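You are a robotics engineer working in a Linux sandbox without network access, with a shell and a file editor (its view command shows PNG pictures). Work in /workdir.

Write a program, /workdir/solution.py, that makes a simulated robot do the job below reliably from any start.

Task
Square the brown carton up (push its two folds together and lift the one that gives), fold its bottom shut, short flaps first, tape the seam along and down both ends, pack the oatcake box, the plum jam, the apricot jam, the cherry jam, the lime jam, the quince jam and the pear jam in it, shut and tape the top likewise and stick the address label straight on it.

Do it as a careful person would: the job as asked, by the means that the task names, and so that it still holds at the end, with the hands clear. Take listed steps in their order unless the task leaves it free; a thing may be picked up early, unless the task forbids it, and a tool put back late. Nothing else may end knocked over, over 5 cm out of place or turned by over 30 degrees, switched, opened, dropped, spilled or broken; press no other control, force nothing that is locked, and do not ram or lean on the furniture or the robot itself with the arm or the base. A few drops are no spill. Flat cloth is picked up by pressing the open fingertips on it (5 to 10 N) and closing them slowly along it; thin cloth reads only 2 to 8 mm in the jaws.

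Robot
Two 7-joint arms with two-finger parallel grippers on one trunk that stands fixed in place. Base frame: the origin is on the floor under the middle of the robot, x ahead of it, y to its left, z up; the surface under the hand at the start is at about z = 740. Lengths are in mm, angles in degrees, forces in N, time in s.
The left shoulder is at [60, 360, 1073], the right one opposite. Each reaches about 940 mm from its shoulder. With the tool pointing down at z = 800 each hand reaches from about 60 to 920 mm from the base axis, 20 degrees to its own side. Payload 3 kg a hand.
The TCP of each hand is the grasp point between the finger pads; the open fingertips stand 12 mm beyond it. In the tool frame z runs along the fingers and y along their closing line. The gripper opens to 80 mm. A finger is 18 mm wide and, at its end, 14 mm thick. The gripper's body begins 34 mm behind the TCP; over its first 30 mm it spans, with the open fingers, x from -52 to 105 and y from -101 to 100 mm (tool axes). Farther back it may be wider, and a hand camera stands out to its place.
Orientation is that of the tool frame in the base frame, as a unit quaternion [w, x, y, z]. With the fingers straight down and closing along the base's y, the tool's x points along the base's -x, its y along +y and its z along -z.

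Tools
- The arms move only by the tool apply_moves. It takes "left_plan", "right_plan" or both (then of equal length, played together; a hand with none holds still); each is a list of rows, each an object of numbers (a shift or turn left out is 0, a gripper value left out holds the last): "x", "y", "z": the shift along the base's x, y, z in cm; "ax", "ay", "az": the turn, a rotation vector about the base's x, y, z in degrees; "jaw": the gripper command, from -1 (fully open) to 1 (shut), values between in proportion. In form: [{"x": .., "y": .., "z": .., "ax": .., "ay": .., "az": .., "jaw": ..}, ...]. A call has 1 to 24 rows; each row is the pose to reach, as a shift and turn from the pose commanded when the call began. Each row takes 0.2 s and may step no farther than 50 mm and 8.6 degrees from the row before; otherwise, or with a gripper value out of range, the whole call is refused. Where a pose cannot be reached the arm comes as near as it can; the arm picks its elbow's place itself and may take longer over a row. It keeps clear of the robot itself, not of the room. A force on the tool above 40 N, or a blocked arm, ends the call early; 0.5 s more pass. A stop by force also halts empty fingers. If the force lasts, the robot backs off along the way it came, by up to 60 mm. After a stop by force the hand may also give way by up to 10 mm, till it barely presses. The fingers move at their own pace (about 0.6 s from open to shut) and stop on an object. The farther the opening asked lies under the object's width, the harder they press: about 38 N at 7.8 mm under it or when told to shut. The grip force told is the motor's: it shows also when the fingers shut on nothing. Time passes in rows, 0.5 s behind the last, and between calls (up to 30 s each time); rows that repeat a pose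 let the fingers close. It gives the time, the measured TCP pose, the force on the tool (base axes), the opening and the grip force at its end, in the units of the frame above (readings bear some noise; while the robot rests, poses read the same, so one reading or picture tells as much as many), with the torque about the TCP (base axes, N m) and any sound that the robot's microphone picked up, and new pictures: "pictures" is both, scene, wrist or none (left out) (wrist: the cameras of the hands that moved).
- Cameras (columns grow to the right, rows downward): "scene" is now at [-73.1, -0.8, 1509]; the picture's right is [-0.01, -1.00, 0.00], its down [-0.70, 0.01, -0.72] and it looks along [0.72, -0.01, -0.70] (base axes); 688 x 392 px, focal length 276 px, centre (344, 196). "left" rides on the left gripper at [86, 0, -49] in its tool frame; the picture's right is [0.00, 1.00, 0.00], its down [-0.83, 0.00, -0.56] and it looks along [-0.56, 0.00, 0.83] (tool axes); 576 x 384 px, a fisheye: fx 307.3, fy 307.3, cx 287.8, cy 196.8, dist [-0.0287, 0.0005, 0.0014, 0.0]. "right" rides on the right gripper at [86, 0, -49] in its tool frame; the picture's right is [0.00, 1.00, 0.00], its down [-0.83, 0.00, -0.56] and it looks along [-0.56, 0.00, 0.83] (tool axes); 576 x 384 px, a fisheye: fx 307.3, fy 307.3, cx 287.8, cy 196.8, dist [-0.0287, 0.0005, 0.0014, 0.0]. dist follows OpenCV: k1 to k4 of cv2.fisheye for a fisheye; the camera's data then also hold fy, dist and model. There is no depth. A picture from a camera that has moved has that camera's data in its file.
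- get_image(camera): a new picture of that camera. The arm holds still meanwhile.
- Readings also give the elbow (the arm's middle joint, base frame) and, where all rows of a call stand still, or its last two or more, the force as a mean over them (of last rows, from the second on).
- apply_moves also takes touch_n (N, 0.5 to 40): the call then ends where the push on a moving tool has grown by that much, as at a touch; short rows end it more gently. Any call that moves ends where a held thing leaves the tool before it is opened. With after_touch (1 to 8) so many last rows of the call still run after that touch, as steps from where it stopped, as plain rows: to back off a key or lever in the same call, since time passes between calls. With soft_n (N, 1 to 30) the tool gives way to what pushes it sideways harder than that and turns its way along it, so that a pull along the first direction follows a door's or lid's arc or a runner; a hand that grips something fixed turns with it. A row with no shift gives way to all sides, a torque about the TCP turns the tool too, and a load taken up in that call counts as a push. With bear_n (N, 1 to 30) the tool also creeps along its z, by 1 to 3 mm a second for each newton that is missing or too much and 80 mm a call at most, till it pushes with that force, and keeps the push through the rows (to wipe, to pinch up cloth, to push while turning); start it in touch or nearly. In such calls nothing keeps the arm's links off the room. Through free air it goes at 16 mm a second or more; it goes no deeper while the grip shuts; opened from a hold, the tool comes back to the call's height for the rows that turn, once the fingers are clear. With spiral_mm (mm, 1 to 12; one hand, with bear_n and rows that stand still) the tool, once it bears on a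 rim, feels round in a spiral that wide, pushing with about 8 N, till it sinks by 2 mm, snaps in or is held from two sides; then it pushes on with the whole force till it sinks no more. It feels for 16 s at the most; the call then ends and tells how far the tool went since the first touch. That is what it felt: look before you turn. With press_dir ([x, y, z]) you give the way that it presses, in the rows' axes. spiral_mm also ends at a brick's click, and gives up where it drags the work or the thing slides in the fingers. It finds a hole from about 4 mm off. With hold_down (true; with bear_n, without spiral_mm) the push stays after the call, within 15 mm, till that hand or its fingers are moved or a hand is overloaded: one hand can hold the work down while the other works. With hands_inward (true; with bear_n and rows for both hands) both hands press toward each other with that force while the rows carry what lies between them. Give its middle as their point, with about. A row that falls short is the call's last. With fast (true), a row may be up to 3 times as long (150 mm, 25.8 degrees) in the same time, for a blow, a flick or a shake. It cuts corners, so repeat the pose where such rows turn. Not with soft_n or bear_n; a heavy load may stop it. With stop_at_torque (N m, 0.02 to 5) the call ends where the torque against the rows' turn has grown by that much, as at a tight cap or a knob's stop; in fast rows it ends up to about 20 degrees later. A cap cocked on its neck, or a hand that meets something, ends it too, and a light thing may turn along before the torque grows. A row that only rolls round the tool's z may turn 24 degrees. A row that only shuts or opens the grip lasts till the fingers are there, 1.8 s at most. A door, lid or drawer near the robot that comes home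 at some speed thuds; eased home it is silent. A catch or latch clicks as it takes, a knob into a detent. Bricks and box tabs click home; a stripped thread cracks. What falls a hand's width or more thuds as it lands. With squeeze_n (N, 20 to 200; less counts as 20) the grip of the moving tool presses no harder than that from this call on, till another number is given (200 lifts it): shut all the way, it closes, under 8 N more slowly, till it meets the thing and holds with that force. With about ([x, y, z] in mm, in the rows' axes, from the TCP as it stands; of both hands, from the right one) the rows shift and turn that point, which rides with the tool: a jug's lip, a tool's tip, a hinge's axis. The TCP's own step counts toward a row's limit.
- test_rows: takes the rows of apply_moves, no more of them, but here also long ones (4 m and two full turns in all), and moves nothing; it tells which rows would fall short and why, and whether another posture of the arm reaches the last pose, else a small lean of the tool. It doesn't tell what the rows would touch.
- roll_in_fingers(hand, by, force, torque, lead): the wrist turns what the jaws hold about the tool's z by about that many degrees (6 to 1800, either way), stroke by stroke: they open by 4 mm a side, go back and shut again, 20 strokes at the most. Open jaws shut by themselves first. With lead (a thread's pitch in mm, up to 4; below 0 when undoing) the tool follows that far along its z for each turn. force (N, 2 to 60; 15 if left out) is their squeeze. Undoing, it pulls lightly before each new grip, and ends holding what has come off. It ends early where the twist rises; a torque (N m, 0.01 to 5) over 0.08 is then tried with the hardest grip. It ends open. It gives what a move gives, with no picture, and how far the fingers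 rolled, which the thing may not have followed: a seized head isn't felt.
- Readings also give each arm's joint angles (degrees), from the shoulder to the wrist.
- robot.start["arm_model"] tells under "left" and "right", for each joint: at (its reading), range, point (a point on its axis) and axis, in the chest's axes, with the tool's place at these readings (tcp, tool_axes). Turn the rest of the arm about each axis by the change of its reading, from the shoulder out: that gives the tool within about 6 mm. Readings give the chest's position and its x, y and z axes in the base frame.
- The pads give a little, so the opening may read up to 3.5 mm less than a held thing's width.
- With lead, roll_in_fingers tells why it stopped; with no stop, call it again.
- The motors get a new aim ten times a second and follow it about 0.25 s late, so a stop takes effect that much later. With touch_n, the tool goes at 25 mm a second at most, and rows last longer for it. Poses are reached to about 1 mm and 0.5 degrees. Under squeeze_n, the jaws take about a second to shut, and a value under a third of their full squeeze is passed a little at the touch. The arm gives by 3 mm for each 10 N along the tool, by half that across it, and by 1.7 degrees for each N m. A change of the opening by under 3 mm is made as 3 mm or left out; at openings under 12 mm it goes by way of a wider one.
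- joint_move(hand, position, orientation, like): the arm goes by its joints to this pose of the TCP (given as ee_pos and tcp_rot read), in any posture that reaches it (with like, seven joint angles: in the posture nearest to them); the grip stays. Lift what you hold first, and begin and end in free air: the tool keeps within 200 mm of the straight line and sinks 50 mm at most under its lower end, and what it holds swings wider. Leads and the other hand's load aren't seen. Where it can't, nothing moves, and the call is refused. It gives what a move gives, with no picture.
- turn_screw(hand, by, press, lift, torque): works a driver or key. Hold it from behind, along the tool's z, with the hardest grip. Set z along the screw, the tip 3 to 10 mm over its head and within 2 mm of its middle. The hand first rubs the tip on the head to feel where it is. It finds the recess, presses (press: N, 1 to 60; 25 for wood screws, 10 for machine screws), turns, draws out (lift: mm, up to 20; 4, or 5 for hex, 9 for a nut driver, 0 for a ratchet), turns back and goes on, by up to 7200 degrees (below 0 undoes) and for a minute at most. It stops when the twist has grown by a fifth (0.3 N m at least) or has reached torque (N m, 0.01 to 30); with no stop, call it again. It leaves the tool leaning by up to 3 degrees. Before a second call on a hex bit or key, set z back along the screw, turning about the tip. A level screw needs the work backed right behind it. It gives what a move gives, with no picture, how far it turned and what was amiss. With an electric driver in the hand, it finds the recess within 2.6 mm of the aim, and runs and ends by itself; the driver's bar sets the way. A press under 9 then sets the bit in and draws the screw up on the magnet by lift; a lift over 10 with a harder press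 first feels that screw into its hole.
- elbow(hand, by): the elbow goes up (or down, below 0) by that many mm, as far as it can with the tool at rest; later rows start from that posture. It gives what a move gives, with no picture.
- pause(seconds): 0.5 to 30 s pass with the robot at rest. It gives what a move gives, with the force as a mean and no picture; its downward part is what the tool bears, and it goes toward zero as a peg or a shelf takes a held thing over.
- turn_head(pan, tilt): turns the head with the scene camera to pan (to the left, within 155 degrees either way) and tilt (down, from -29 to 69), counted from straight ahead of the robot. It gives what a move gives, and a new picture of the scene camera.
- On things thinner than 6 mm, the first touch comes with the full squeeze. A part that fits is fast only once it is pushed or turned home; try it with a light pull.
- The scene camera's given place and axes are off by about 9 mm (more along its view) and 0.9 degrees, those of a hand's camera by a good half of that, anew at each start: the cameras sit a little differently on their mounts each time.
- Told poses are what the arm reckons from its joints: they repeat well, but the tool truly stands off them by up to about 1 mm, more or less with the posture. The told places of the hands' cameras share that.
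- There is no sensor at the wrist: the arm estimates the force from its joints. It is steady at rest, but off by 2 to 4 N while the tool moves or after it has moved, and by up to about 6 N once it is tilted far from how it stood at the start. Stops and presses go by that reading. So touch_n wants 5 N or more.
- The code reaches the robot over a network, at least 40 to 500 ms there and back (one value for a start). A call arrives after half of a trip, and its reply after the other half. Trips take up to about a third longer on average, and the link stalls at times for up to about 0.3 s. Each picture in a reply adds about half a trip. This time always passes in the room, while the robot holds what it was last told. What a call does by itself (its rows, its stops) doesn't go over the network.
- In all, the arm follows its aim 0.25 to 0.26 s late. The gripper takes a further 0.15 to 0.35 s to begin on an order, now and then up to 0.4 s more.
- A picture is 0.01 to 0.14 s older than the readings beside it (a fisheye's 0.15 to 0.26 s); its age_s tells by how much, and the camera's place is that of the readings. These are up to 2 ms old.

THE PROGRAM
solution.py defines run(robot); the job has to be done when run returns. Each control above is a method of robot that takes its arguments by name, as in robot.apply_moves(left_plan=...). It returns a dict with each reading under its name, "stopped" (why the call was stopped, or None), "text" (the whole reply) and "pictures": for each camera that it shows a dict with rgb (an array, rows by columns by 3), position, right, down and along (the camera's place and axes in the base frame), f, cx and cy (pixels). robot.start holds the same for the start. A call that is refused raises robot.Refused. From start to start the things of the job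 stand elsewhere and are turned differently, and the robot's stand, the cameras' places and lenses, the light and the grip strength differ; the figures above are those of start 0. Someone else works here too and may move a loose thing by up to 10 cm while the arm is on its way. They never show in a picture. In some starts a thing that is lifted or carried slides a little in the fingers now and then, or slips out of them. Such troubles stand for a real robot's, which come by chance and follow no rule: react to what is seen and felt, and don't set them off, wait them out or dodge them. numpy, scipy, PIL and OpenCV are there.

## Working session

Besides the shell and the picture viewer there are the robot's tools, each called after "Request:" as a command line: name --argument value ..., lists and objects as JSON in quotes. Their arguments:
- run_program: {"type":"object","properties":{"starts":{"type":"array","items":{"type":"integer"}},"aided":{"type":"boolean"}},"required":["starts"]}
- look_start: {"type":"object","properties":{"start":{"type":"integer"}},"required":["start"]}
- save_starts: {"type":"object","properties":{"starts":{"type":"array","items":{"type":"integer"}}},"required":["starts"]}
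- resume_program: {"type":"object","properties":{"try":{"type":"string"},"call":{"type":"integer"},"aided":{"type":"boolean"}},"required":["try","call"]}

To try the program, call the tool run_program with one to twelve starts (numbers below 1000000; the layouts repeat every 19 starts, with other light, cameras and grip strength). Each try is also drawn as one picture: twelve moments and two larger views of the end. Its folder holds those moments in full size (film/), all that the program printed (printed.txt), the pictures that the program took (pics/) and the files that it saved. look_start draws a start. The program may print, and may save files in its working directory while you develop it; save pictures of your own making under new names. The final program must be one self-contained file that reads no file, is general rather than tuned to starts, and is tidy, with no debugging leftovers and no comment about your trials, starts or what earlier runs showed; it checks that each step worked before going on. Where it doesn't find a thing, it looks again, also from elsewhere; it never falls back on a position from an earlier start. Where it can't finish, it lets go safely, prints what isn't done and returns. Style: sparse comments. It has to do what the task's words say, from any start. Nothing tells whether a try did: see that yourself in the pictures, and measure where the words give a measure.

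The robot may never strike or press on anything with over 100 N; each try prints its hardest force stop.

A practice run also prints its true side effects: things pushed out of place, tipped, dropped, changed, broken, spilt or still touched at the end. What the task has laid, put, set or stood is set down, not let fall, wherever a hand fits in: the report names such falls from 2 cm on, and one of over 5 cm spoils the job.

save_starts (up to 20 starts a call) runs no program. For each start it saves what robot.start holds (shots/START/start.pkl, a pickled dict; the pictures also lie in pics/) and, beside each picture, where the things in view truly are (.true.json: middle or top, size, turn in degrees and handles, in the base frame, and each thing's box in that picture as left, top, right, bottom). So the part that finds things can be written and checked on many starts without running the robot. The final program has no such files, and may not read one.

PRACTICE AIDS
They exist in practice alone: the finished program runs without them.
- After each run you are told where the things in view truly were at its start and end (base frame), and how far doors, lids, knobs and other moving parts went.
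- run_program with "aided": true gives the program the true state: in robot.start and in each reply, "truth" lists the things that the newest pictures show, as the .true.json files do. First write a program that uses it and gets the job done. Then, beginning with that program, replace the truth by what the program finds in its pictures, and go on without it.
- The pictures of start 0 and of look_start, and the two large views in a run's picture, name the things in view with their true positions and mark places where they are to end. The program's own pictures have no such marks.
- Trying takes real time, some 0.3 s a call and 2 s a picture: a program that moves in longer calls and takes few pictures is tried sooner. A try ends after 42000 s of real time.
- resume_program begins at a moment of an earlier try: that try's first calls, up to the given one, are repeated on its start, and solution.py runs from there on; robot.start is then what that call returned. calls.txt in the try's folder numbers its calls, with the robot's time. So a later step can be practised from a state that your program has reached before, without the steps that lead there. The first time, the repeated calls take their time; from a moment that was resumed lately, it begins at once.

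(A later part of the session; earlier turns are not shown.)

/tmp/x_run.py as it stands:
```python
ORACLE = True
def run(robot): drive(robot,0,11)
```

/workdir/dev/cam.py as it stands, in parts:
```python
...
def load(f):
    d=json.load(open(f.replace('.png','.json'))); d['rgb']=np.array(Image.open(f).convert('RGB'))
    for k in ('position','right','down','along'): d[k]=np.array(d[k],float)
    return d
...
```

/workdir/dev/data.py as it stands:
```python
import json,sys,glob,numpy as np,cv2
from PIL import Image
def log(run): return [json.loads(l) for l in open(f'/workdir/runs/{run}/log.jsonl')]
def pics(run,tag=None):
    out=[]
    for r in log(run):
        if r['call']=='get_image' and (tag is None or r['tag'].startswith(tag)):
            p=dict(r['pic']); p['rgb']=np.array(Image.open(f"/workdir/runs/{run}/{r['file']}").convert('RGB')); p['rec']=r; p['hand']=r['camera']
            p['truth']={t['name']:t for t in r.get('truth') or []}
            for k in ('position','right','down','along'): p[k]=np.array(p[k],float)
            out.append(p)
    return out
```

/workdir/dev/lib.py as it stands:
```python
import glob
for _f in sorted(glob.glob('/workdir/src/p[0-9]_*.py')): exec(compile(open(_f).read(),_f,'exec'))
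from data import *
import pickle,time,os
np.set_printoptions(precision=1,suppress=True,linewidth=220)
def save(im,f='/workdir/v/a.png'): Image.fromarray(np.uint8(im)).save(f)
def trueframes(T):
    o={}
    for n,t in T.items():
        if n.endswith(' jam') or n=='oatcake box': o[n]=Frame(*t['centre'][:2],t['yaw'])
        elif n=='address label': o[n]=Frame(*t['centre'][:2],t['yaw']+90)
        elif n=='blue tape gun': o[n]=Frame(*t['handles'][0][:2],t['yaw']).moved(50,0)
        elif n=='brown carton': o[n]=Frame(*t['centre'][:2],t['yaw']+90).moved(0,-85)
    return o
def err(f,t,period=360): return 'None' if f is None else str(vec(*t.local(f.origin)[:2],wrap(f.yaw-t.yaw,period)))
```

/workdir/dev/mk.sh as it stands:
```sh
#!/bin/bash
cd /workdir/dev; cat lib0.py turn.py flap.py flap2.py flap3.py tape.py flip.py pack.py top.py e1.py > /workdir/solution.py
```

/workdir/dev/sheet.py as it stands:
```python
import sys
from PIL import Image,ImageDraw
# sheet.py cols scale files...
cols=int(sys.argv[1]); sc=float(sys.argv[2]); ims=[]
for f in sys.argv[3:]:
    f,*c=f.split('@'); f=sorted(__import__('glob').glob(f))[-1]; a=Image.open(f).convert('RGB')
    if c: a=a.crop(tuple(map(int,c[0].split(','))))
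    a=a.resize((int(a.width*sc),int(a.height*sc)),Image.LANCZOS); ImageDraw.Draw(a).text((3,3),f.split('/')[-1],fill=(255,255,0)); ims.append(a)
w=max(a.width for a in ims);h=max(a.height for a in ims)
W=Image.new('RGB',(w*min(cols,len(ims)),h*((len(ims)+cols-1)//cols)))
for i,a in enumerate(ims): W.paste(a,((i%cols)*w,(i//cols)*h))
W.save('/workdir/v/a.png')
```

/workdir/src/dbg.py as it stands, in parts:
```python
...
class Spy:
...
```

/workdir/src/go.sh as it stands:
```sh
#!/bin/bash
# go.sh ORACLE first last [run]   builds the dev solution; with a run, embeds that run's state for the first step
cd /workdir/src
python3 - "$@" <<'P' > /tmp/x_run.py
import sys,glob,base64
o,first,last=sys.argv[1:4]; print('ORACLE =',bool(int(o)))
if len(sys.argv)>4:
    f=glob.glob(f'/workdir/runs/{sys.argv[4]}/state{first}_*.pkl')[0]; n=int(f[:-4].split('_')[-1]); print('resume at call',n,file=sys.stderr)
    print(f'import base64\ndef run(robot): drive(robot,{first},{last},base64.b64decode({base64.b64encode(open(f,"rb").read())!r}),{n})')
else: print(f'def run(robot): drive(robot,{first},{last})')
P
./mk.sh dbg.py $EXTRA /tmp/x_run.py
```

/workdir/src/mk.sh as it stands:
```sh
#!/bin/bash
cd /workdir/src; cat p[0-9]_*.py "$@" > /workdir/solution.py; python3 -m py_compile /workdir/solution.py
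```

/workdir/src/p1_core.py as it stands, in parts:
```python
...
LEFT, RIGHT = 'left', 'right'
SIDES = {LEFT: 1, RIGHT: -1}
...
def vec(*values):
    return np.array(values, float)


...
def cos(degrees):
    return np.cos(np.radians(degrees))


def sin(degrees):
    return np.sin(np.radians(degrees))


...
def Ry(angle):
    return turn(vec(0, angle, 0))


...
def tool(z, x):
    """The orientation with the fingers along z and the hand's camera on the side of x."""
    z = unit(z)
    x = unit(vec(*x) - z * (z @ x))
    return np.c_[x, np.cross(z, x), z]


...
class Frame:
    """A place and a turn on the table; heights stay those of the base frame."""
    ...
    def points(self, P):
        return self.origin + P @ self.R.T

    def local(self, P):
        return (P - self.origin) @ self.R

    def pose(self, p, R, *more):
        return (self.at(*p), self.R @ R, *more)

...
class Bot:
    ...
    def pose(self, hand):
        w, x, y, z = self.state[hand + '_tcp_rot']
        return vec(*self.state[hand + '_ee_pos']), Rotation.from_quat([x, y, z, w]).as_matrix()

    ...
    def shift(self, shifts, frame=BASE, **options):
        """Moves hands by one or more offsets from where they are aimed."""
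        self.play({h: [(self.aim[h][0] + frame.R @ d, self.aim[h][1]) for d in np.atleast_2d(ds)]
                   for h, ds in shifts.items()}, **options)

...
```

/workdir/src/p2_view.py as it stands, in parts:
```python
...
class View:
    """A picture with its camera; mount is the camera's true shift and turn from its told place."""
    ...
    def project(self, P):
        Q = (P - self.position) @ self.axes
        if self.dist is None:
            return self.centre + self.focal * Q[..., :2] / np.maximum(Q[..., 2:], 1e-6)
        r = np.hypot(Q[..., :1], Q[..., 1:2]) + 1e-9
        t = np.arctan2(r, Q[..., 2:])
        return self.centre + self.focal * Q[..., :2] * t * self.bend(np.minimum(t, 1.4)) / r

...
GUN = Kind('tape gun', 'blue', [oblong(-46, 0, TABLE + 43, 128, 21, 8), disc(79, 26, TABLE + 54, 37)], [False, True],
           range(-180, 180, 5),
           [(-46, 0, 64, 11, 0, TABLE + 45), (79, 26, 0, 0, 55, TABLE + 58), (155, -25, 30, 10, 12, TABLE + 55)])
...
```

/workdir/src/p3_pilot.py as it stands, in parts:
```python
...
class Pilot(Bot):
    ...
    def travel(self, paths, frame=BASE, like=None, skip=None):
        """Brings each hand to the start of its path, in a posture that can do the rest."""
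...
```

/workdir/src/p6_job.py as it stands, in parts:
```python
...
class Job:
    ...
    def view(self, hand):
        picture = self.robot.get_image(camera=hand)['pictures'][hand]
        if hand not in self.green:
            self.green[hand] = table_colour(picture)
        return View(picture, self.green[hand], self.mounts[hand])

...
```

Request:
run_program --starts '[0,3]' --aided true

```text
start 0: the program ran to its end; ended at 758 s after 353 calls; force stops 0; side effects: parcel back top is still touched; parcel front top is still touched; parcel gun is still touched; parcel jar was dropped, not set down; cherry jam was let fall 23 cm into its place; pear jam was let fall 4 cm into its place; picture: runs/068_start0/film.png
truly, at the start (base frame, mm): oatcake box middle [719.0, 250.0, 770.0], turned 57.0 degrees; brown carton inside top [675.0, 70.0, 828.0], turned -90.0 degrees; plum jam middle [765.0, 368.0, 772.0], turned 77.0 degrees; apricot jam middle [563.0, 234.0, 772.0], turned 22.0 degrees; cherry jam middle [625.0, 432.0, 772.0], turned -41.0 degrees; lime jam middle [599.0, -341.0, 772.0], turned 100.0 degrees; quince jam middle [593.0, -466.0, 772.0], turned -20.0 degrees; pear jam middle [690.0, -287.0, 772.0], turned -75.0 degrees; address label middle [845.0, 295.0, 815.0], turned -90.0 degrees; brown carton back bottom flap middle [626.0, -100.0, 752.0], turned to 0.0 degrees (shut 90.0, open 0.0); brown carton back wall middle [720.0, -100.0, 752.0], turned to 178.0 degrees (shut 90.0, open 0.0); brown carton back top flap middle [814.0, -100.0, 752.0], turned to 0.0 degrees (shut 90.0, open 0.0); blue tape gun middle [834.0, -371.0, 769.0], turned 10.0 degrees; brown carton left bottom flap middle [630.0, 105.0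, 749.0], turned to 0.0 degrees (shut 90.0, open 0.0); brown carton left wall middle [720.0, 105.0, 749.0], turned to 2.0 degrees (shut 90.0, open 0.0); brown carton front bottom flap middle [626.0, 70.0, 742.0], turned to 0.0 degrees (shut 90.0, open 0.0)
truly, at the end (base frame, mm): brown carton middle [707.0, -23.0, 792.0], turned -104.0 degrees; cherry jam middle [627.0, 267.0, 765.0], turned 78.0 degrees; address label middle [845.0, 295.0, 815.0], turned -90.0 degrees; brown carton left top flap middle [641.0, 74.0, 839.0], turned to 89.7 degrees (shut 90.0, open 0.0); blue tape gun middle [832.0, -368.0, 856.0], turned 11.0 degrees; brown carton front top flap middle [665.0, -13.0, 843.0], turned to 90.0 degrees (shut 90.0, open 0.0); brown carton back top flap middle [580.0, 7.0, 843.0], turned to 90.0 degrees (shut 90.0, open 0.0); brown carton left wall middle [651.0, 116.0, 792.0], turned to 89.9 degrees (shut 90.0, open 0.0); brown carton back wall middle [538.0, 17.0, 792.0], turned to 90.1 degrees (shut 90.0, open 0.0); brown carton front bottom flap middle [665.0, -13.0, 742.0], turned to 90.0 degrees (shut 90.0, open 0.0); brown carton right top flap middle [604.0, -79.0, 839.0], turned to 89.7 degrees (shut 90.0, open 0.0); brown carton right wall middle [594.0, -121.0, 792.0], turned to 89.9 degrees (shut 90.0, open 0.0); label feeder middle [871.0, 295.0, 777.0], turned -90.0 degrees; mug middle [1142.0, -490.0, 787.0], turned -120.0 degrees
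truly, parts that move: brown carton back bottom flap turns from 90 (shut) to 0 (open) degrees: 0 at the start, 0 to 90.3 on the way, 90 at the end; brown carton back wall turns from 90 (shut) to 0 (open) degrees: 178 at the start, 45.2 to 178 on the way, 90.1 at the end; brown carton back top flap turns from 90 (shut) to 0 (open) degrees: 0 at the start, -39.7 to 90 on the way, 90 at the end; brown carton left bottom flap turns from 90 (shut) to 0 (open) degrees: 0 at the start, 0 to 101.5 on the way, 89.7 at the end; brown carton left wall turns from 90 (shut) to 0 (open) degrees: 2 at the start, 2 to 134.8 on the way, 89.9 at the end; brown carton front bottom flap turns from 90 (shut) to 0 (open) degrees: 0 at the start, 0 to 90.3 on the way, 90 at the end; brown carton left top flap turns from 90 (shut) to 0 (open) degrees: 0 at the start, -111.6 to 102 on the way, 89.7 at the end; brown carton right bottom flap turns from 90 (shut) to 0 (open) degrees: -0 at the start, -0 to 101.1 on the way, 89.7 at the end
FAIL 10 taping the top 351 <lambda>:1303>tape:1223>begin:1141>travel:678 Trouble('no safe way for the arm')

start 3: the program ran to its end; ended at 392 s after 164 calls; force stops 0; side effects: parcel back bottom is still touched; parcel front bottom is still touched; parcel gun is still touched; picture: runs/068_start3/film.png
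truly, at the start (base frame, mm): brown carton middle [689.0, 77.0, 742.0], turned -90.0 degrees; oatcake box middle [792.0, 325.0, 770.0], turned 31.0 degrees; brown carton inside top [644.0, 77.0, 828.0], turned -90.0 degrees; plum jam middle [791.0, 431.0, 772.0], turned -152.0 degrees; apricot jam middle [599.0, 344.0, 772.0], turned -104.0 degrees; cherry jam middle [680.0, 261.0, 772.0], turned 135.0 degrees; lime jam middle [598.0, -289.0, 772.0], turned -91.0 degrees; quince jam middle [630.0, -397.0, 772.0], turned -7.0 degrees; pear jam middle [684.0, -254.0, 772.0], turned -79.0 degrees; address label middle [940.0, 268.0, 815.0], turned -81.0 degrees; brown carton back bottom flap middle [595.0, -93.0, 752.0], turned to 0.0 degrees (shut 90.0, open 0.0); brown carton back wall middle [689.0, -93.0, 752.0], turned to 178.0 degrees (shut 90.0, open 0.0); brown carton left bottom flap middle [599.0, 112.0, 749.0], turned to 0.0 degrees (shut 90.0, open 0.0); brown carton left wall middle [688.0, 112.0, 749.0], turned to 2.0 degrees (shut 90.0, open 0.0); brown carton back top flap middle [783.0, -93.0, 752.0], turned to 0.0 degrees (shut 90.0, open 0.0); brown carton front bottom flap middle [595.0, 77.0, 742.0], turned to 0.0 degrees (shut 90.0, open 0.0)
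truly, at the end (base frame, mm): brown carton middle [539.0, 4.0, 876.0], turned -95.0 degrees; oatcake box middle [659.0, 435.0, 770.0], turned 0.0 degrees; brown carton inside top [626.0, -3.0, 921.0], turned -95.0 degrees; plum jam middle [791.0, 431.0, 772.0], turned -152.0 degrees; apricot jam middle [749.0, 345.0, 772.0], turned -104.0 degrees; cherry jam middle [586.0, 511.0, 772.0], turned 14.0 degrees; lime jam middle [692.0, -480.0, 772.0], turned -90.0 degrees; quince jam middle [630.0, -397.0, 772.0], turned -7.0 degrees; pear jam middle [602.0, -495.0, 772.0], turned -79.0 degrees; address label middle [940.0, 268.0, 815.0], turned -81.0 degrees; brown carton left bottom flap middle [633.0, 75.0, 923.0], turned to 89.7 degrees (shut 90.0, open 0.0); blue tape gun middle [861.0, -355.0, 857.0], turned 0.0 degrees; brown carton front bottom flap middle [582.0, 1.0, 927.0], turned to 90.0 degrees (shut 90.0, open 0.0); brown carton back bottom flap middle [669.0, -7.0, 927.0], turned to 89.8 degrees (shut 90.0, open 0.0); brown carton left wall middle [636.0, 118.0, 876.0], turned to 89.9 degrees (shut 90.0, open 0.0); brown carton back wall middle [712.0, -10.0, 876.0], turned to 90.1 degrees (shut 90.0, open 0.0)
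truly, parts that move: brown carton back bottom flap turns from 90 (shut) to 0 (open) degrees: 0 at the start, 0 to 89.8 on the way, 89.8 at the end; brown carton back wall turns from 90 (shut) to 0 (open) degrees: 178 at the start, 45 to 178 on the way, 90.1 at the end; brown carton left bottom flap turns from 90 (shut) to 0 (open) degrees: 0 at the start, 0 to 101.8 on the way, 89.7 at the end; brown carton left wall turns from 90 (shut) to 0 (open) degrees: 2 at the start, 2 to 135 on the way, 89.9 at the end; brown carton back top flap turns from 90 (shut) to 0 (open) degrees: 0 at the start, 0 to 0 on the way, 0 at the end; brown carton front bottom flap turns from 90 (shut) to 0 (open) degrees: 0 at the start, 0 to 90 on the way, 90 at the end; brown carton left top flap turns from 90 (shut) to 0 (open) degrees: 0 at the start, 0 to 0 on the way, -0 at the end; brown carton right bottom flap turns from 90 (shut) to 0 (open) degrees: -0 at the start, -0 to 101 on the way, 89.7 at the end
FAIL 5 taping the bottom 158 <lambda>:1300>tape:1223>begin:1141>travel:683>take_posture:701 Trouble('the arm cannot take the posture it needs')
```

```bash
cd /workdir/dev; python3 lg.py 068 | cut -c1-230
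```

```text
== 068_start0
0 STEP 0 looking round wall 0
15 THINGS [('oatca', 718, 250, 57), ('label', 844, 295, 0), ('tape ', 795, -395, 10), ('flat ', 720, -16, 1), ('lime ', 598, -341, 0), ('quinc', 592, -466, 0), ('plum ', 765, 368, 0), ('cherr', 625, 432, 0), ('pear ', 689, -287, 0
15 STEP 1 making room wall 23
17 refind oatcake box True moved 0.4 err [-0.1  1.2 -0.3]
28 refind apricot jam True moved 0.5 err [-0.   0.9  0. ]
39 refind lime jam True moved 1.0 err [0.2 2.1 0. ]
50 refind pear jam True moved 0.5 err [-0.6 -1.6  0. ]
63 REFIND oatcake box False moved 0.0 err [ 0. -1.  0.]
63 STEP 2 squaring the carton wall 131
80 CARTON lying 2 guess (720.6, -36.1, 0.7) [90] got (723.5, -63.0, 0.2) [81] true (723.5, -63.0, 0.2) [81] [81.4]
80 STEP 3 standing it bottom up wall 189
89 STEP 4 shutting the bottom wall 225
94 CARTON bottom 2 guess (617.0, -1.2, -4.0) [0, 0, 0, 0] got (617.5, -0.5, -4.0) [0, 0, 0, 0] true (617.5, -0.5, -4.0) [0, 0, 0, 0] [89.1]
101 CARTON bottom 2 guess (617.5, -0.5, -4.0) [50, 50, 0, 0] got (618.0, -0.5, -3.8) [50, 50, 0, 0] true (618.0, -0.5, -3.8) [50, 50, 0, 0] [88.8]
113 CARTON bottom 2 guess (618.0, -0.5, -3.8) [85, 85, 28, 28] got (618.5, -0.5, -5.4) [84, 84, 24, 24] true (618.5, -0.5, -5.4) [84, 84, 24, 24] [89.9]
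121 CARTON bottom 2 guess (618.5, -0.5, -5.4) [87, 87, 45, 45] got (620.0, 0.0, -4.7) [87, 87, 43, 43] true (620.0, 0.0, -4.7) [87, 87, 43, 43] [89.8]
121 STEP 5 taping the bottom wall 320
126 CARTON bottom 1 guess (620.0, 0.0, -4.7) [90, 90, 90, 90] got (620.3, 0.4, -4.6) [90, 90, 90, 90] true (620.3, 0.4, -4.6) [90, 90, 90, 90] [89.9]
129 REFIND tape gun True moved 11.3 err [11.8  0.5  0.1]
133 REFIND tape gun True moved 9.2 err [2.6 0.3 0.1]
167 CARTON bottom 2 guess (620.3, 0.4, -4.6) [90, 90, 90, 90] got (620.0, -1.5, -4.7) [90, 90, 90, 90] true (620.0, -1.5, -4.7) [90, 90, 90, 90] [89.9]
167 STEP 6 turning it over wall 492
176 STEP 7 spreading the flaps wall 523
181 CARTON top 2 guess (617.0, -1.2, -4.0) [0, 0, 0, 0] got (616.5, -0.5, -3.5) [0, 0, 0, 1] true (616.5, -0.5, -3.5) [0, 0, 0, 1] [89.9]
188 CARTON top 2 guess (616.5, -0.5, -3.5) [-58, -58, 0, 0] got (616.0, -0.5, -3.8) [-57, -58, 0, 1] true (616.0, -0.5, -3.8) [-57, -58, 0, 1] [89.9]
195 CARTON top 2 guess (616.0, -0.5, -3.8) [-58, -58, -18, -18] got (614.5, 0.0, -7.8) [-57, -58, -19, -17] true (614.5, 0.0, -7.8) [-57, -58, -19, -17] [89.9]
195 STEP 8 packing wall 556
197 refind oatcake box True moved 1.2 err [-1.1 -0.7 -0.9]
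212 refind plum jam True moved 1.1 err [ 0.1 -0.8  0. ]
228 refind apricot jam True moved 1.2 err [ 0.1 -0.   0. ]
245 refind cherry jam True moved 0.5 err [-0.8  0.4  0. ]
260 refind lime jam True moved 0.7 err [1.1 2.  0. ]
275 refind quince jam True moved 0.5 err [-1.1 -0.1  0. ]
291 refind pear jam True moved 1.4 err [ 0.7 -1.4  0. ]
305 STEP 9 shutting the top wall 802
306 inspect:986>travel:688>play:229 heard: thud
308 CARTON top 2 guess (614.5, 0.0, -7.8) [-58, -58, -18, -18] got (622.0, -2.5, -13.3) [-57, -58, -18, -17] true (622.0, -2.5, -13.3) [-57, -58, -18, -17] [89.9]
317 CARTON top 2 guess (622.0, -2.5, -13.3) [50, 50, -18, -17] got (622.0, -2.5, -13.3) [46, 45, -18, -17] true (622.0, -2.5, -13.3) [46, 45, -18, -17] [89.9]
329 CARTON top 2 guess (622.0, -2.5, -13.3) [85, 85, 28, 28] got (622.5, -2.5, -13.5) [85, 84, 27, 26] true (622.5, -2.5, -13.5) [85, 84, 27, 26] [89.9]
338 CARTON top 2 guess (622.5, -2.5, -13.5) [87, 87, 45, 45] got (622.5, -2.5, -13.5) [87, 87, 43, 43] true (622.5, -2.5, -13.5) [87, 87, 43, 43] [89.9]
338 STEP 10 taping the top wall 881
344 CARTON top 1 guess (622.5, -2.5, -13.5) [90, 90, 90, 90] got (622.9, -2.7, -13.3) [90, 90, 90, 90] true (622.9, -2.7, -13.3) [90, 90, 90, 90] [89.9]
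347 REFIND tape gun True moved 8.8 err [11.2  1.   0.7]
351 FAIL <lambda>:1303>tape:1223>begin:1141>travel:678 Trouble('no safe way for the arm')
== 068_start3
0 STEP 0 looking round wall 0
15 THINGS [('oatca', 793, 325, 31), ('label', 940, 266, 9), ('tape ', 819, -372, 0), ('flat ', 690, -9, 1), ('lime ', 597, -289, 0), ('plum ', 792, 430, 0), ('quinc', 629, -397, 0), ('apric', 600, 345, 0), ('cherr', 681, 261, 0), 
15 STEP 1 making room wall 27
17 refind oatcake box True moved 0.8 err [1.  0.2 0.1]
28 refind apricot jam True moved 0.8 err [-0.1  1.2  0. ]
39 refind cherry jam True moved 0.8 err [-1.3 -0.8  0. ]
50 refind lime jam True moved 1.5 err [-1.3 -1.2  0. ]
61 refind pear jam True moved 1.4 err [-1.5 -1.5  0. ]
74 REFIND plum jam False moved 0.0 err [-0.6  1.   0. ]
74 STEP 2 squaring the carton wall 185
91 CARTON lying 2 guess (690.8, -29.3, 0.9) [90] got (691.5, -56.0, 0.7) [84] true (691.5, -56.0, 0.7) [84] [84.0]
91 STEP 3 standing it bottom up wall 256
100 STEP 4 shutting the bottom wall 296
105 CARTON bottom 2 guess (622.0, -4.2, -4.0) [0, 0, 0, 0] got (622.5, -4.0, -4.0) [0, 0, 0, 0] true (622.5, -4.0, -4.0) [0, 0, 0, 0] [89.7]
112 CARTON bottom 2 guess (622.5, -4.0, -4.0) [50, 50, 0, 0] got (622.5, -3.5, -4.0) [51, 51, 0, 0] true (622.5, -3.5, -4.0) [51, 51, 0, 0] [89.4]
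124 CARTON bottom 2 guess (622.5, -3.5, -4.0) [85, 85, 28, 28] got (624.5, -3.5, -5.4) [84, 84, 24, 23] true (624.5, -3.5, -5.4) [84, 84, 24, 23] [90.0]
132 CARTON bottom 2 guess (624.5, -3.5, -5.4) [87, 87, 45, 45] got (625.0, -3.5, -4.7) [87, 87, 44, 44] true (625.0, -3.5, -4.7) [87, 87, 44, 44] [89.9]
132 STEP 5 taping the bottom wall 402
137 CARTON bottom 1 guess (625.0, -3.5, -4.7) [90, 90, 90, 90] got (626.3, -3.6, -4.6) [90, 90, 90, 90] true (626.3, -3.6, -4.6) [90, 90, 90, 90] [89.9]
140 REFIND tape gun True moved 11.0 err [12.3  0.6  0.5]
144 REFIND tape gun False moved 0.0 err [12.3  0.6  0.5]
147 REFIND tape gun True moved 11.2 err [1.1 1.  1. ]
150 REFIND tape gun True moved 11.4 err [12.5  0.8  0.6]
154 REFIND tape gun True moved 2.6 err [15.1  0.7  0.6]
158 REFUSED joint_move it found no way there; nothing moved
158 REFUSED joint_move it found no way there; nothing moved
158 REFUSED joint_move it found no way there; nothing moved
158 REFUSED joint_move it found no way there; nothing moved
158 FAIL <lambda>:1300>tape:1223>begin:1141>travel:683>take_posture:701 Trouble('the arm cannot take the posture it needs')
```

View /workdir/runs/068_start0/film.png

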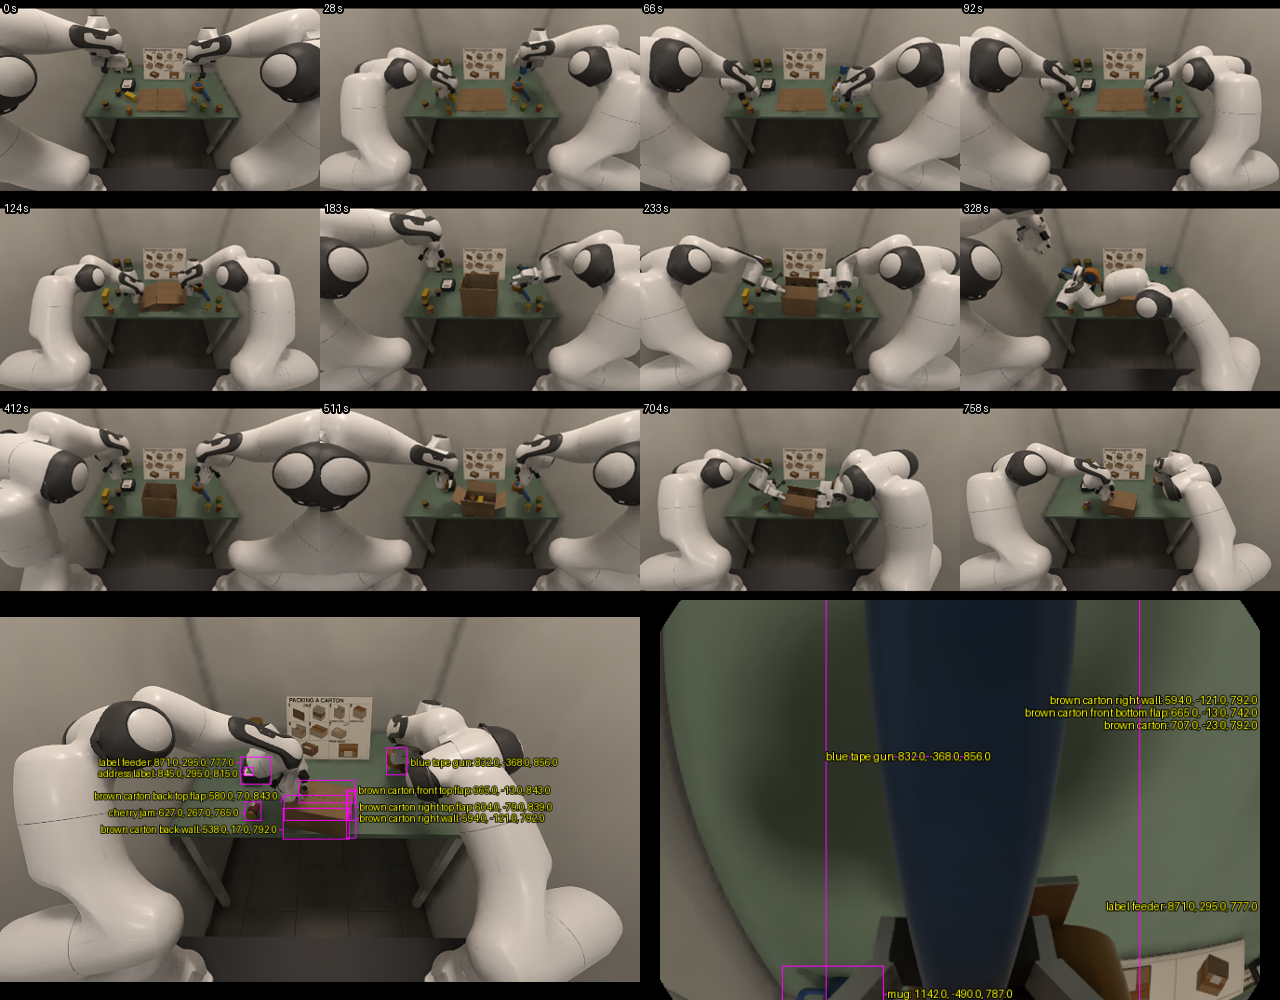

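```bash
cd /workdir/dev; python3 lg.py 068_start0 196 306 | grep -E "put|refind" | grep -v glide | cut -c1-170 | sed 's/pack:[0-9]*>//' | awk 'NR<=200' | grep -E "feel|grip|refind|put:[0-9]*>play" | cut -c1-150; python3 sheet.py 3 0.7 '../runs/068_start0/p129*' '../runs/068_start0/p133*' '../runs/068_start3/p14[047]*' '../runs/068_start3/p150*'
```

```text
197 refind oatcake box True moved 1.2 err [-1.1 -0.7 -0.9]
205 apply put:1044>play:229 l[642 -3 819]F[1 1 -2]w39 r[600 -250 1033]F[0 0 0]w80 
206 apply put:1045>feel:261>play:229 l[644 -3 801]F[2 2 4]w39 r[599 -250 1034]F[0 0 0]w80 
207 apply put:1049>grip:255>play:229 l[644 -2 801]F[1 2 -1]w46 r[600 -250 1033]F[0 0 0]w80 
212 refind plum jam True moved 1.1 err [ 0.1 -0.8  0. ]
220 apply put:1044>play:229 l[678 58 830]F[1 1 0]w50 r[600 -250 1033]F[0 0 -1]w80 
221 apply put:1045>feel:261>play:229 l[677 57 812]F[1 2 2]w50 r[599 -250 1033]F[0 0 -1]w80 row 5 (left hand): changed by as much as was asked
222 apply put:1049>grip:255>play:229 l[678 58 812]F[1 2 2]w57 r[599 -250 1033]F[-1 0 -1]w80 
228 refind apricot jam True moved 1.2 err [ 0.1 -0.   0. ]
237 apply put:1044>play:229 l[570 72 831]F[2 2 0]w49 r[599 -251 1033]F[-1 -1 -1]w80 
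238 apply put:1045>feel:261>play:229 l[570 72 812]F[1 2 1]w49 r[600 -250 1033]F[-1 -1 -1]w80 row 5 (left hand): changed by as much as was asked
239 apply put:1049>grip:255>play:229 l[570 72 812]F[2 2 0]w56 r[600 -250 1033]F[-1 -1 -1]w80 
245 refind cherry jam True moved 0.5 err [-0.8  0.4  0. ]
254 apply put:1044>play:229 l[623 64 834]F[-6 2 8]w48 r[599 -250 1034]F[-1 0 -2]w80 
255 apply put:1045>feel:261>play:229 l[623 63 834]F[-2 0 2]w48 r[599 -251 1033]F[-1 0 -2]w80 row 2 (left hand): changed by as much as was asked
256 apply put:1047>play:229 l[624 66 1002]F[0 1 -1]w48 r[600 -250 1033]F[-1 -1 0]w80 
260 refind lime jam True moved 0.7 err [1.1 2.  0. ]
268 apply put:1044>play:229 l[651 264 1022]F[1 1 -2]w48 r[660 -72 830]F[-1 -1 -1]w50 
269 apply put:1045>feel:261>play:229 l[651 264 1022]F[1 1 -2]w48 r[661 -72 811]F[-1 0 2]w50 row 5 (right hand): changed by as much as was asked
270 apply put:1049>grip:255>play:229 l[651 264 1022]F[1 1 -2]w48 r[660 -72 811]F[-2 0 2]w57 
275 refind quince jam True moved 0.5 err [-1.1 -0.1  0. ]
284 apply put:1044>play:229 l[651 264 1021]F[0 1 -1]w48 r[551 -57 830]F[-1 0 -1]w50 
285 apply put:1045>feel:261>play:229 l[651 264 1022]F[0 1 -1]w48 r[552 -57 812]F[0 0 1]w50 row 5 (right hand): changed by as much as was asked
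286 apply put:1049>grip:255>play:229 l[651 264 1022]F[0 1 -1]w48 r[552 -57 812]F[1 0 1]w57 
291 refind pear jam True moved 1.4 err [ 0.7 -1.4  0. ]
300 apply put:1044>play:229 l[651 264 1022]F[0 2 -2]w48 r[606 -66 831]F[-2 1 0]w48 
301 apply put:1045>feel:261>play:229 l[651 264 1022]F[-1 2 -2]w48 r[606 -66 830]F[-2 0 0]w48 row 2 (right hand): changed by as much as was asked
302 apply put:1049>grip:255>play:229 l[651 264 1022]F[-1 2 -2]w48 r[606 -65 830]F[0 0 0]w55 
```

View /workdir/v/a.png

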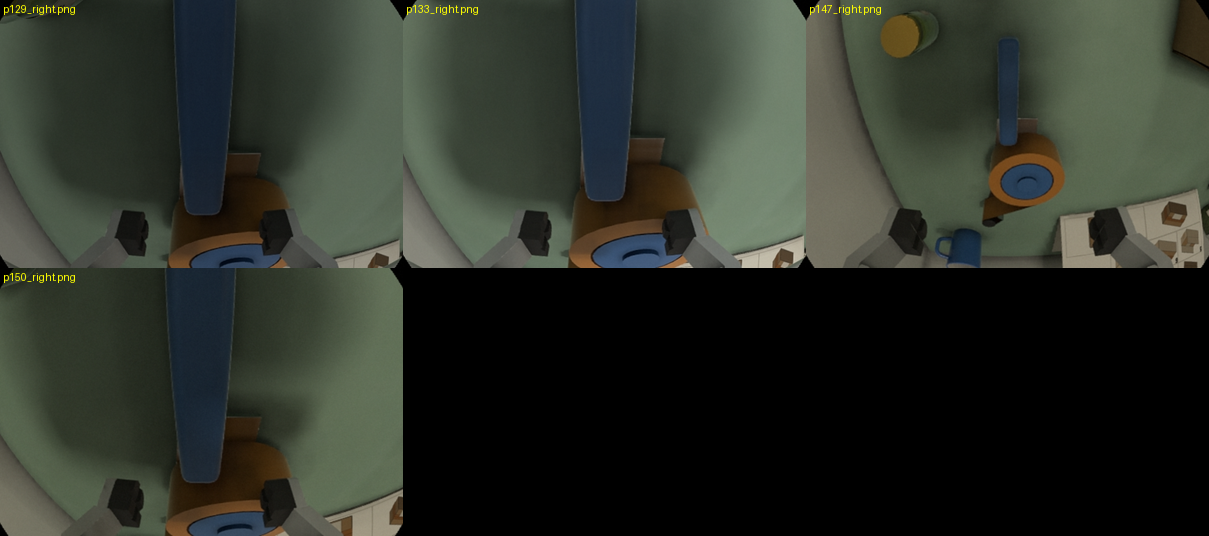

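```bash
cd /workdir/dev; cat > t6.py <<'P'
from lib import *
import io
def thaw(run,i):
    f=glob.glob(f'/workdir/runs/{run}/state{i}_*.pkl')[0]
    class U(pickle.Unpickler):
        def persistent_load(s,k): return None if k=='robot' else Job if k=='DevJob' else globals()[k]
    return U(open(f,'rb')).load()
def view_of(job,p): return View(p,job.green[p['hand']],job.mounts[p['hand']])
def draw(v,P,col=(255,0,0),im=None):
    im=v.rgb.copy()*1.6 if im is None else im
    for u in v.project(P): cv2.circle(im,tuple(np.int32(u*16)),12,col,-1,shift=4)
    return np.clip(im,0,255)
if __name__=='__main__':
  ims=[]
  for run,ns in (('068_start0',(129,)),('068_start3',(140,147))):
    job=thaw(run,1)
    for p in pics(run):
        if p['rec']['n'] in ns:
            v=view_of(job,p); T=trueframes(p['truth']); g=T['blue tape gun']; ims.append(draw(v,g.points(GUN.P)))
  save(np.hstack(ims))
P
python3 t6.py
```

```text
Traceback (most recent call last):
  File "/workdir/dev/t6.py", line 19, in <module>
    v=view_of(job,p); T=trueframes(p['truth']); g=T['blue tape gun']; ims.append(draw(v,g.points(GUN.P)))
                                                  ~^^^^^^^^^^^^^^^^^
KeyError: 'blue tape gun'
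```

View /workdir/v/a.png

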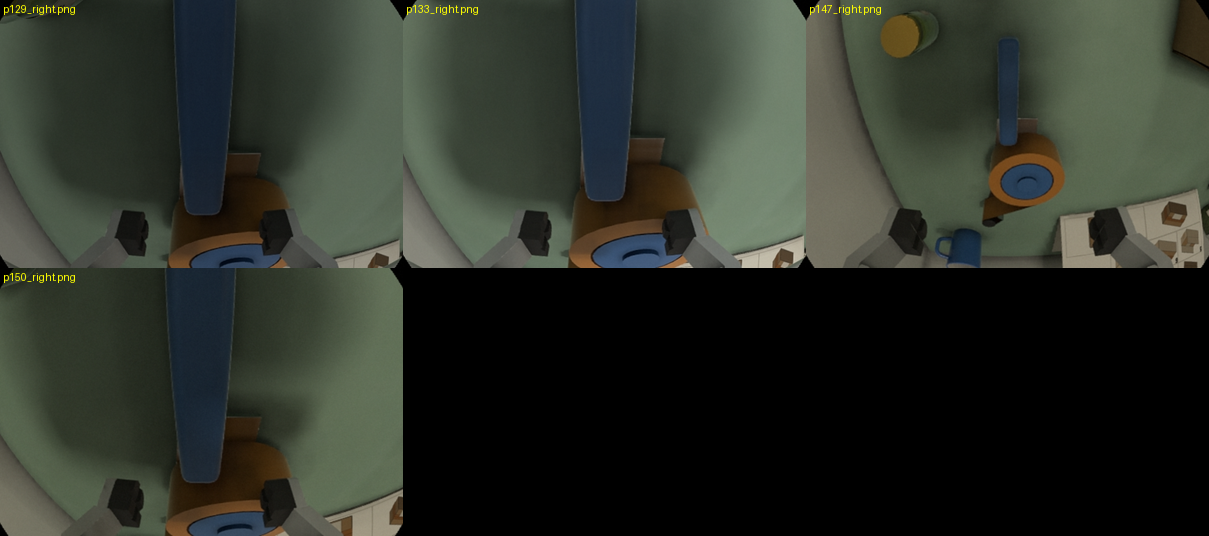

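```bash
cd /workdir/dev; python3 - <<'P'
s=open('t6.py').read()
s=s.replace("    for p in pics(run):\n","    TT={}\n    for p in pics(run):\n        TT.update(p['truth'])\n").replace("trueframes(p['truth'])","trueframes(TT)")
open('t6.py','w').write(s)
P
python3 t6.py
```

```text
(no output)
```

View /workdir/v/a.png

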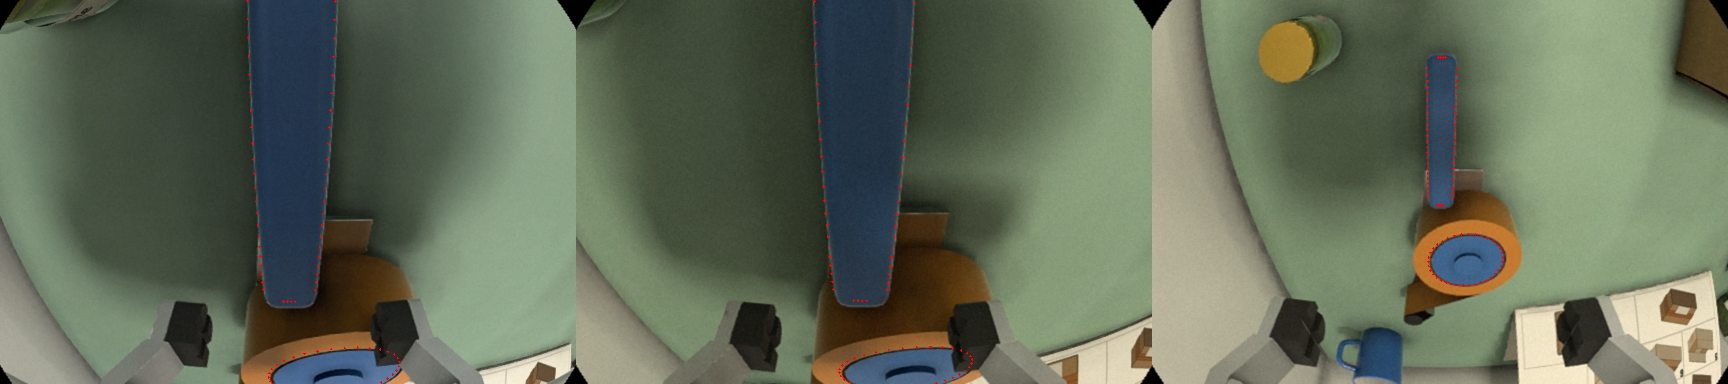

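```bash
cd /workdir/dev; cat pack.py | cut -c1-220 | head -70; python3 lg.py 068_start0 246 256 | cut -c1-150
```

```text
def inner(piv,d,phi,r,R,side,w):
    # finger on the inner face; d points outward, phi counts outward
    return touch(piv,d,phi,r,R,side,w)
def spread(b,c,zs,short=115,lng=45):
    P={}
    for h,s in S.items():
        R=crossR(s,8); piv=A(c[0],c[1]+s*122,zs)
        P[h]=[touch(piv,A(0,s,0),f,np.interp(f,(0,30,90),(68,66,62)),R) for f in np.linspace(0,short,18)]
    fly(b,{h:(P[h][0][0]+A(0,-s*12,110),P[h][0][1]) for h,s in S.items()},jaw={L:-.5,R_:-.5})
    b.path({h:[(P[h][0][0]+A(0,-s*12,0),P[h][0][1])] for h,s in S.items()},step=25)
    b.path(P,step=12,hold=1); state(b,'short')
    b.path({h:[P[h][i] for i in (15,13,11,9,7)]+[(P[h][7][0]+A(0,0,90),P[h][0][1])] for h,s in S.items()},step=25); state(b,'rest')
    w=30
    for h,s in S.items():
        R=crossR(s); piv=A(c[0]+s*87,c[1]+s*6,zs+4); side=np.sign(R[0,1])*s
        P[h]=[touch(piv,A(s,0,0),f,68,R,side,w) for f in np.linspace(0,lng,10)]
    fly(b,{h:(P[h][0][0]+A(-s*10,s*30,80),P[h][0][1]) for h,s in S.items()},jaw={h:jw(w) for h in S})
    b.path({h:[(P[h][0][0]+A(-s*10,0,0),P[h][0][1])] for h,s in S.items()},step=20)
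    b.path(P,step=8,hold=1); state(b,'long')
    b.path({h:[P[h][i] for i in (6,3,0)]+[(P[h][0][0]+A(0,s*30,80),P[h][0][1]),(P[h][0][0]+A(0,s*220,140),P[h][0][1])] for h,s in S.items()},step=25); state(b,'rest')
def put(b,h,src,yaw0,top,c,xo,yo,yaw,pitch,tilt,floor,height,open_w,half):
    R0=Rz(yaw0)@Ry(pitch)@DOWN; p=A(src[0],src[1],top-3)
    fly(b,{h:(A(p[0],p[1],1020),R0)},jaw={h:-1}); b.go(h,p+A(0,0,30)); b.go(h,p,step=15)
    b.jaw(h,1,n=2,squeeze_n=20); w=b.width(h)
    b.go(h,p+A(0,0,30),step=15); b.go(h,A(p[0],p[1],1030))
    T=Rx(tilt); R=T@Rz(yaw)@Ry(pitch)@DOWN
    q=A(c[0]+xo,c[1]+yo,floor+half*abs(sn(tilt)))+T@A(0,0,height-3)
    fly(b,{h:(A(q[0],q[1],1030),R)}); b.go(h,q+A(0,0,60)); b.go(h,q+A(0,0,12),step=16,hold=2); f=b.force(h)
    b.go(h,q+A(0,0,1),step=4,hold=2); print('w',w,'F',f,b.force(h),b.q(h).round())
    b.jaw(h,jw(w+7),n=2); b.by(h,(0,0,30),step=12); b.go(h,A(q[0],q[1],1030)); b.by(h,(0,S[h]*200,0))
    b.pic('scene')
def pack(b):
    c=seam(b); T={t['name']:t for t in b.truth}
    t=T['oatcake box']; y=(t['yaw']+90)%180-90
    put(b,L,t['centre'],y,800,c,28,0,0,0,0,744,60,0,20); state(b,'oat')
    for h,names in ((L,('plum','apricot','cherry')),(R_,('lime','quince','pear'))):
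        s=S[h]
        for n,(xo,yaw,pitch) in zip(names,((55,0,-12),(-55,-s*180,-12),(0,0,12))):
            c=seam(b); t={t['name']:t for t in b.truth}[n+' jam']
            put(b,h,t['centre'],0,804,c,xo,s*76,yaw,pitch,s*10,748,64,0,25)
    state(b,'done'); b.by(L,(0,-150,40)); b.pic('left')
246 apply pack:1264>pick:1028>play:229 l[625 432 831]F[1 0 1]w80 r[599 -251 1033]F[0 0 -2]w80 
247 apply pick:1029>feel:261>play:229 l[625 432 801]F[0 1 1]w80 r[599 -250 1033]F[-1 0 -2]w80 
248 apply pick:1029>grip:255>play:229 l[625 432 801]F[0 1 1]w49 r[599 -250 1033]F[-1 -1 -2]w80 
249 apply pick:1033>shift:251>play:229 l[625 432 889]F[2 1 -2]w49 r[600 -250 1033]F[-1 -1 -2]w80 
250 apply travel:679>glide:693>play:229 l[624 433 1009]F[1 0 -3]w49 r[600 -250 1033]F[-1 0 -1]w80 
251 apply put:1042>travel:688>play:229 l[624 248 1009]F[2 3 -1]w49 r[600 -251 1033]F[0 -1 -1]w80 
252 apply put:1042>travel:688>play:229 l[624 65 1009]F[1 2 0]w49 r[600 -251 1033]F[0 -1 -1]w80 
253 apply travel:689>glide:693>play:229 l[624 65 1002]F[1 2 -1]w49 r[599 -250 1033]F[-1 -1 -1]w80 
254 apply pack:1271>put:1044>play:229 l[623 64 834]F[-6 2 8]w48 r[599 -250 1034]F[-1 0 -2]w80 
255 apply put:1045>feel:261>play:229 l[623 63 834]F[-2 0 2]w48 r[599 -251 1033]F[-1 0 -2]w80 row 2 (left hand): changed by as much as was asked
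256 apply pack:1271>put:1047>play:229 l[624 66 1002]F[0 1 -1]w48 r[600 -250 1033]F[-1 -1 0]w80 
```

```bash
cd /workdir/dev; python3 - <<'P'
from lib import *
for p in pics('068_start0'):
    if p['rec']['n'] in (307,308):
        F=Frame(622,-2.5,-13.3)
        for n,t in p['truth'].items():
            if 'jam' in n or 'box' in n: print(n,F.local(vec(*t['centre'])),t['tilt'])
P
python3 sheet.py 2 1 '../runs/068_start0/p30[78]*' '../runs/068_start0/p19[45]*'
```

```text
oatcake box [ 28.4  10.3 773. ] 0
plum jam [ 59.9  68.1 779. ] 0
apricot jam [-60.6  69.4 779. ] 0
cherry jam [-57.1 263.4 765. ] 90
lime jam [ 60.1 -71.6 779. ] 0
quince jam [-60.6 -78.5 779. ] 0
pear jam [-23.8 -33.9 771. ] 95
oatcake box [ 28.4  10.3 773. ] 0
plum jam [ 59.9  68.1 779. ] 0
apricot jam [-60.6  69.4 779. ] 0
cherry jam [-57.1 263.4 765. ] 90
lime jam [ 60.1 -71.6 779. ] 0
quince jam [-60.6 -78.5 779. ] 0
pear jam [-23.8 -33.9 771. ] 95
```

View /workdir/v/a.png

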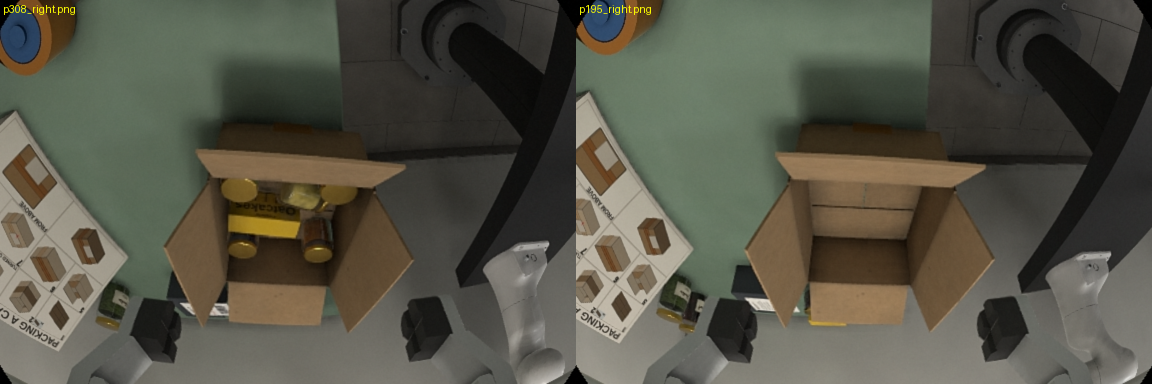

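```bash
cd /workdir/src; ls ../runs/068_start0/*.pkl | xargs -n1 basename | tr '\n' ' '; cat > /tmp/x1.py <<'P'
def drive(robot,first,last,state,n):
    r=Spy(robot,253); job=thaw(state,r); b=job.bot
    b.aim={h:b.pose(h) for h in SIDES}; b.opening={LEFT:0,RIGHT:80}; F=job.carton.frame
    R=tool((0,cos(20),-sin(20)),(0,0,1))@Ry(0)
    b.travel({RIGHT:[(vec(0,-230,900),tool((0,cos(-20),-sin(-20)*0+.2),(0,0,1)),80)]},F)
    job.view(RIGHT)
    b.shift({LEFT:(0,0,-140)},step=12,rest=2); job.view(RIGHT)
    for i in range(7): b.shift({LEFT:(0,0,-6)},step=3,rest=2)
    job.view(RIGHT)
P
EXTRA=/tmp/x1.py ./go.sh 1 8 8 068_start0
```

```text
state10_338.pkl state1_15.pkl state2_63.pkl state3_80.pkl state4_89.pkl state5_121.pkl state6_167.pkl state7_176.pkl state8_195.pkl state9_305.pkl resume at call 195
```

Request:
resume_program --try "068_start0" --call 253 --aided true

```text
start 0: the program ran to its end; ended at 569 s after 13 calls; force stops 0; side effects: parcel back top is still touched; parcel jar is still touched; picture: runs/069_start0/film.png
truly, at the start (base frame, mm): oatcake box middle [719.0, 250.0, 770.0], turned 57.0 degrees; brown carton inside top [675.0, 70.0, 828.0], turned -90.0 degrees; plum jam middle [765.0, 368.0, 772.0], turned 77.0 degrees; apricot jam middle [563.0, 234.0, 772.0], turned 22.0 degrees; cherry jam middle [625.0, 432.0, 772.0], turned -41.0 degrees; lime jam middle [599.0, -341.0, 772.0], turned 100.0 degrees; quince jam middle [593.0, -466.0, 772.0], turned -20.0 degrees; pear jam middle [690.0, -287.0, 772.0], turned -75.0 degrees; address label middle [845.0, 295.0, 815.0], turned -90.0 degrees; brown carton back bottom flap middle [626.0, -100.0, 752.0], turned to 0.0 degrees (shut 90.0, open 0.0);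 brown carton back wall middle [720.0, -100.0, 752.0], turned to 178.0 degrees (shut 90.0, open 0.0); brown carton back top flap middle [814.0, -100.0, 752.0], turned to 0.0 degrees (shut 90.0, open 0.0); blue tape gun middle [834.0, -371.0, 769.0], turned 10.0 degrees; brown carton left bottom flap middle [630.0, 105.0, 749.0], turned to 0.0 degrees (shut 90.0, open 0.0); brown carton left wall middle [720.0, 105.0, 749.0], turned to 2.0 degrees (shut 90.0, open 0.0); brown carton front bottom flap middle [626.0, 70.0, 742.0], turned to 0.0 degrees (shut 90.0, open 0.0)
truly, at the end (base frame, mm): brown carton middle [717.0, -12.0, 792.0], turned -102.0 degrees; oatcake box middle [662.0, 0.0, 773.0], turned -11.0 degrees; brown carton inside top [632.0, 5.0, 748.0], turned -102.0 degrees; plum jam middle [705.0, 60.0, 779.0], turned 87.0 degrees; apricot jam middle [587.0, 84.0, 779.0], turned 175.0 degrees; cherry jam middle [642.0, 63.0, 813.0], turned 112.0 degrees; lime jam middle [687.0, -495.0, 772.0], turned 100.0 degrees; quince jam middle [593.0, -466.0, 772.0], turned -20.0 degrees; pear jam middle [596.0, -376.0, 772.0], turned -105.0 degrees; address label middle [845.0, 295.0, 815.0], turned -90.0 degrees; brown carton left wall middle [657.0, 125.0, 792.0], turned to 89.9 degrees (shut 90.0, open 0.0); brown carton right top flap middle [600.0, -150.0, 862.0], turned to -57.3 degrees (shut 90.0, open 0.0); brown carton left bottom flap middle [648.0, 82.0, 745.0], turned to 89.7 degrees (shut 90.0, open 0.0); brown carton back wall middle [547.0, 23.0, 792.0], turned to 90.1 degrees (shut 90.0, open 0.0); brown carton back bottom flap middle [589.0, 14.0, 742.0], turned to 90.0 degrees (shut 90.0, open 0.0); brown carton left top flap middle [664.0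, 160.0, 862.0], turned to -57.2 degrees (shut 90.0, open 0.0)
truly, parts that move: brown carton back bottom flap turns from 90 (shut) to 0 (open) degrees: 0 at the start, 0 to 90.3 on the way, 90 at the end; brown carton back wall turns from 90 (shut) to 0 (open) degrees: 178 at the start, 45.2 to 178 on the way, 90.1 at the end; brown carton back top flap turns from 90 (shut) to 0 (open) degrees: 0 at the start, -39.7 to 1.2 on the way, -17.7 at the end; brown carton left bottom flap turns from 90 (shut) to 0 (open) degrees: 0 at the start, 0 to 101.5 on the way, 89.7 at the end; brown carton left wall turns from 90 (shut) to 0 (open) degrees: 2 at the start, 2 to 134.8 on the way, 89.9 at the end; brown carton front bottom flap turns from 90 (shut) to 0 (open) degrees: 0 at the start, 0 to 90.3 on the way, 90.1 at the end; brown carton left top flap turns from 90 (shut) to 0 (open) degrees: 0 at the start, -111.6 to 0 on the way, -57.2 at the end; brown carton front top flap turns from 90 (shut) to 0 (open) degrees: 0 at the start, -42.4 to 1 on the way, -18.6 at the end
```

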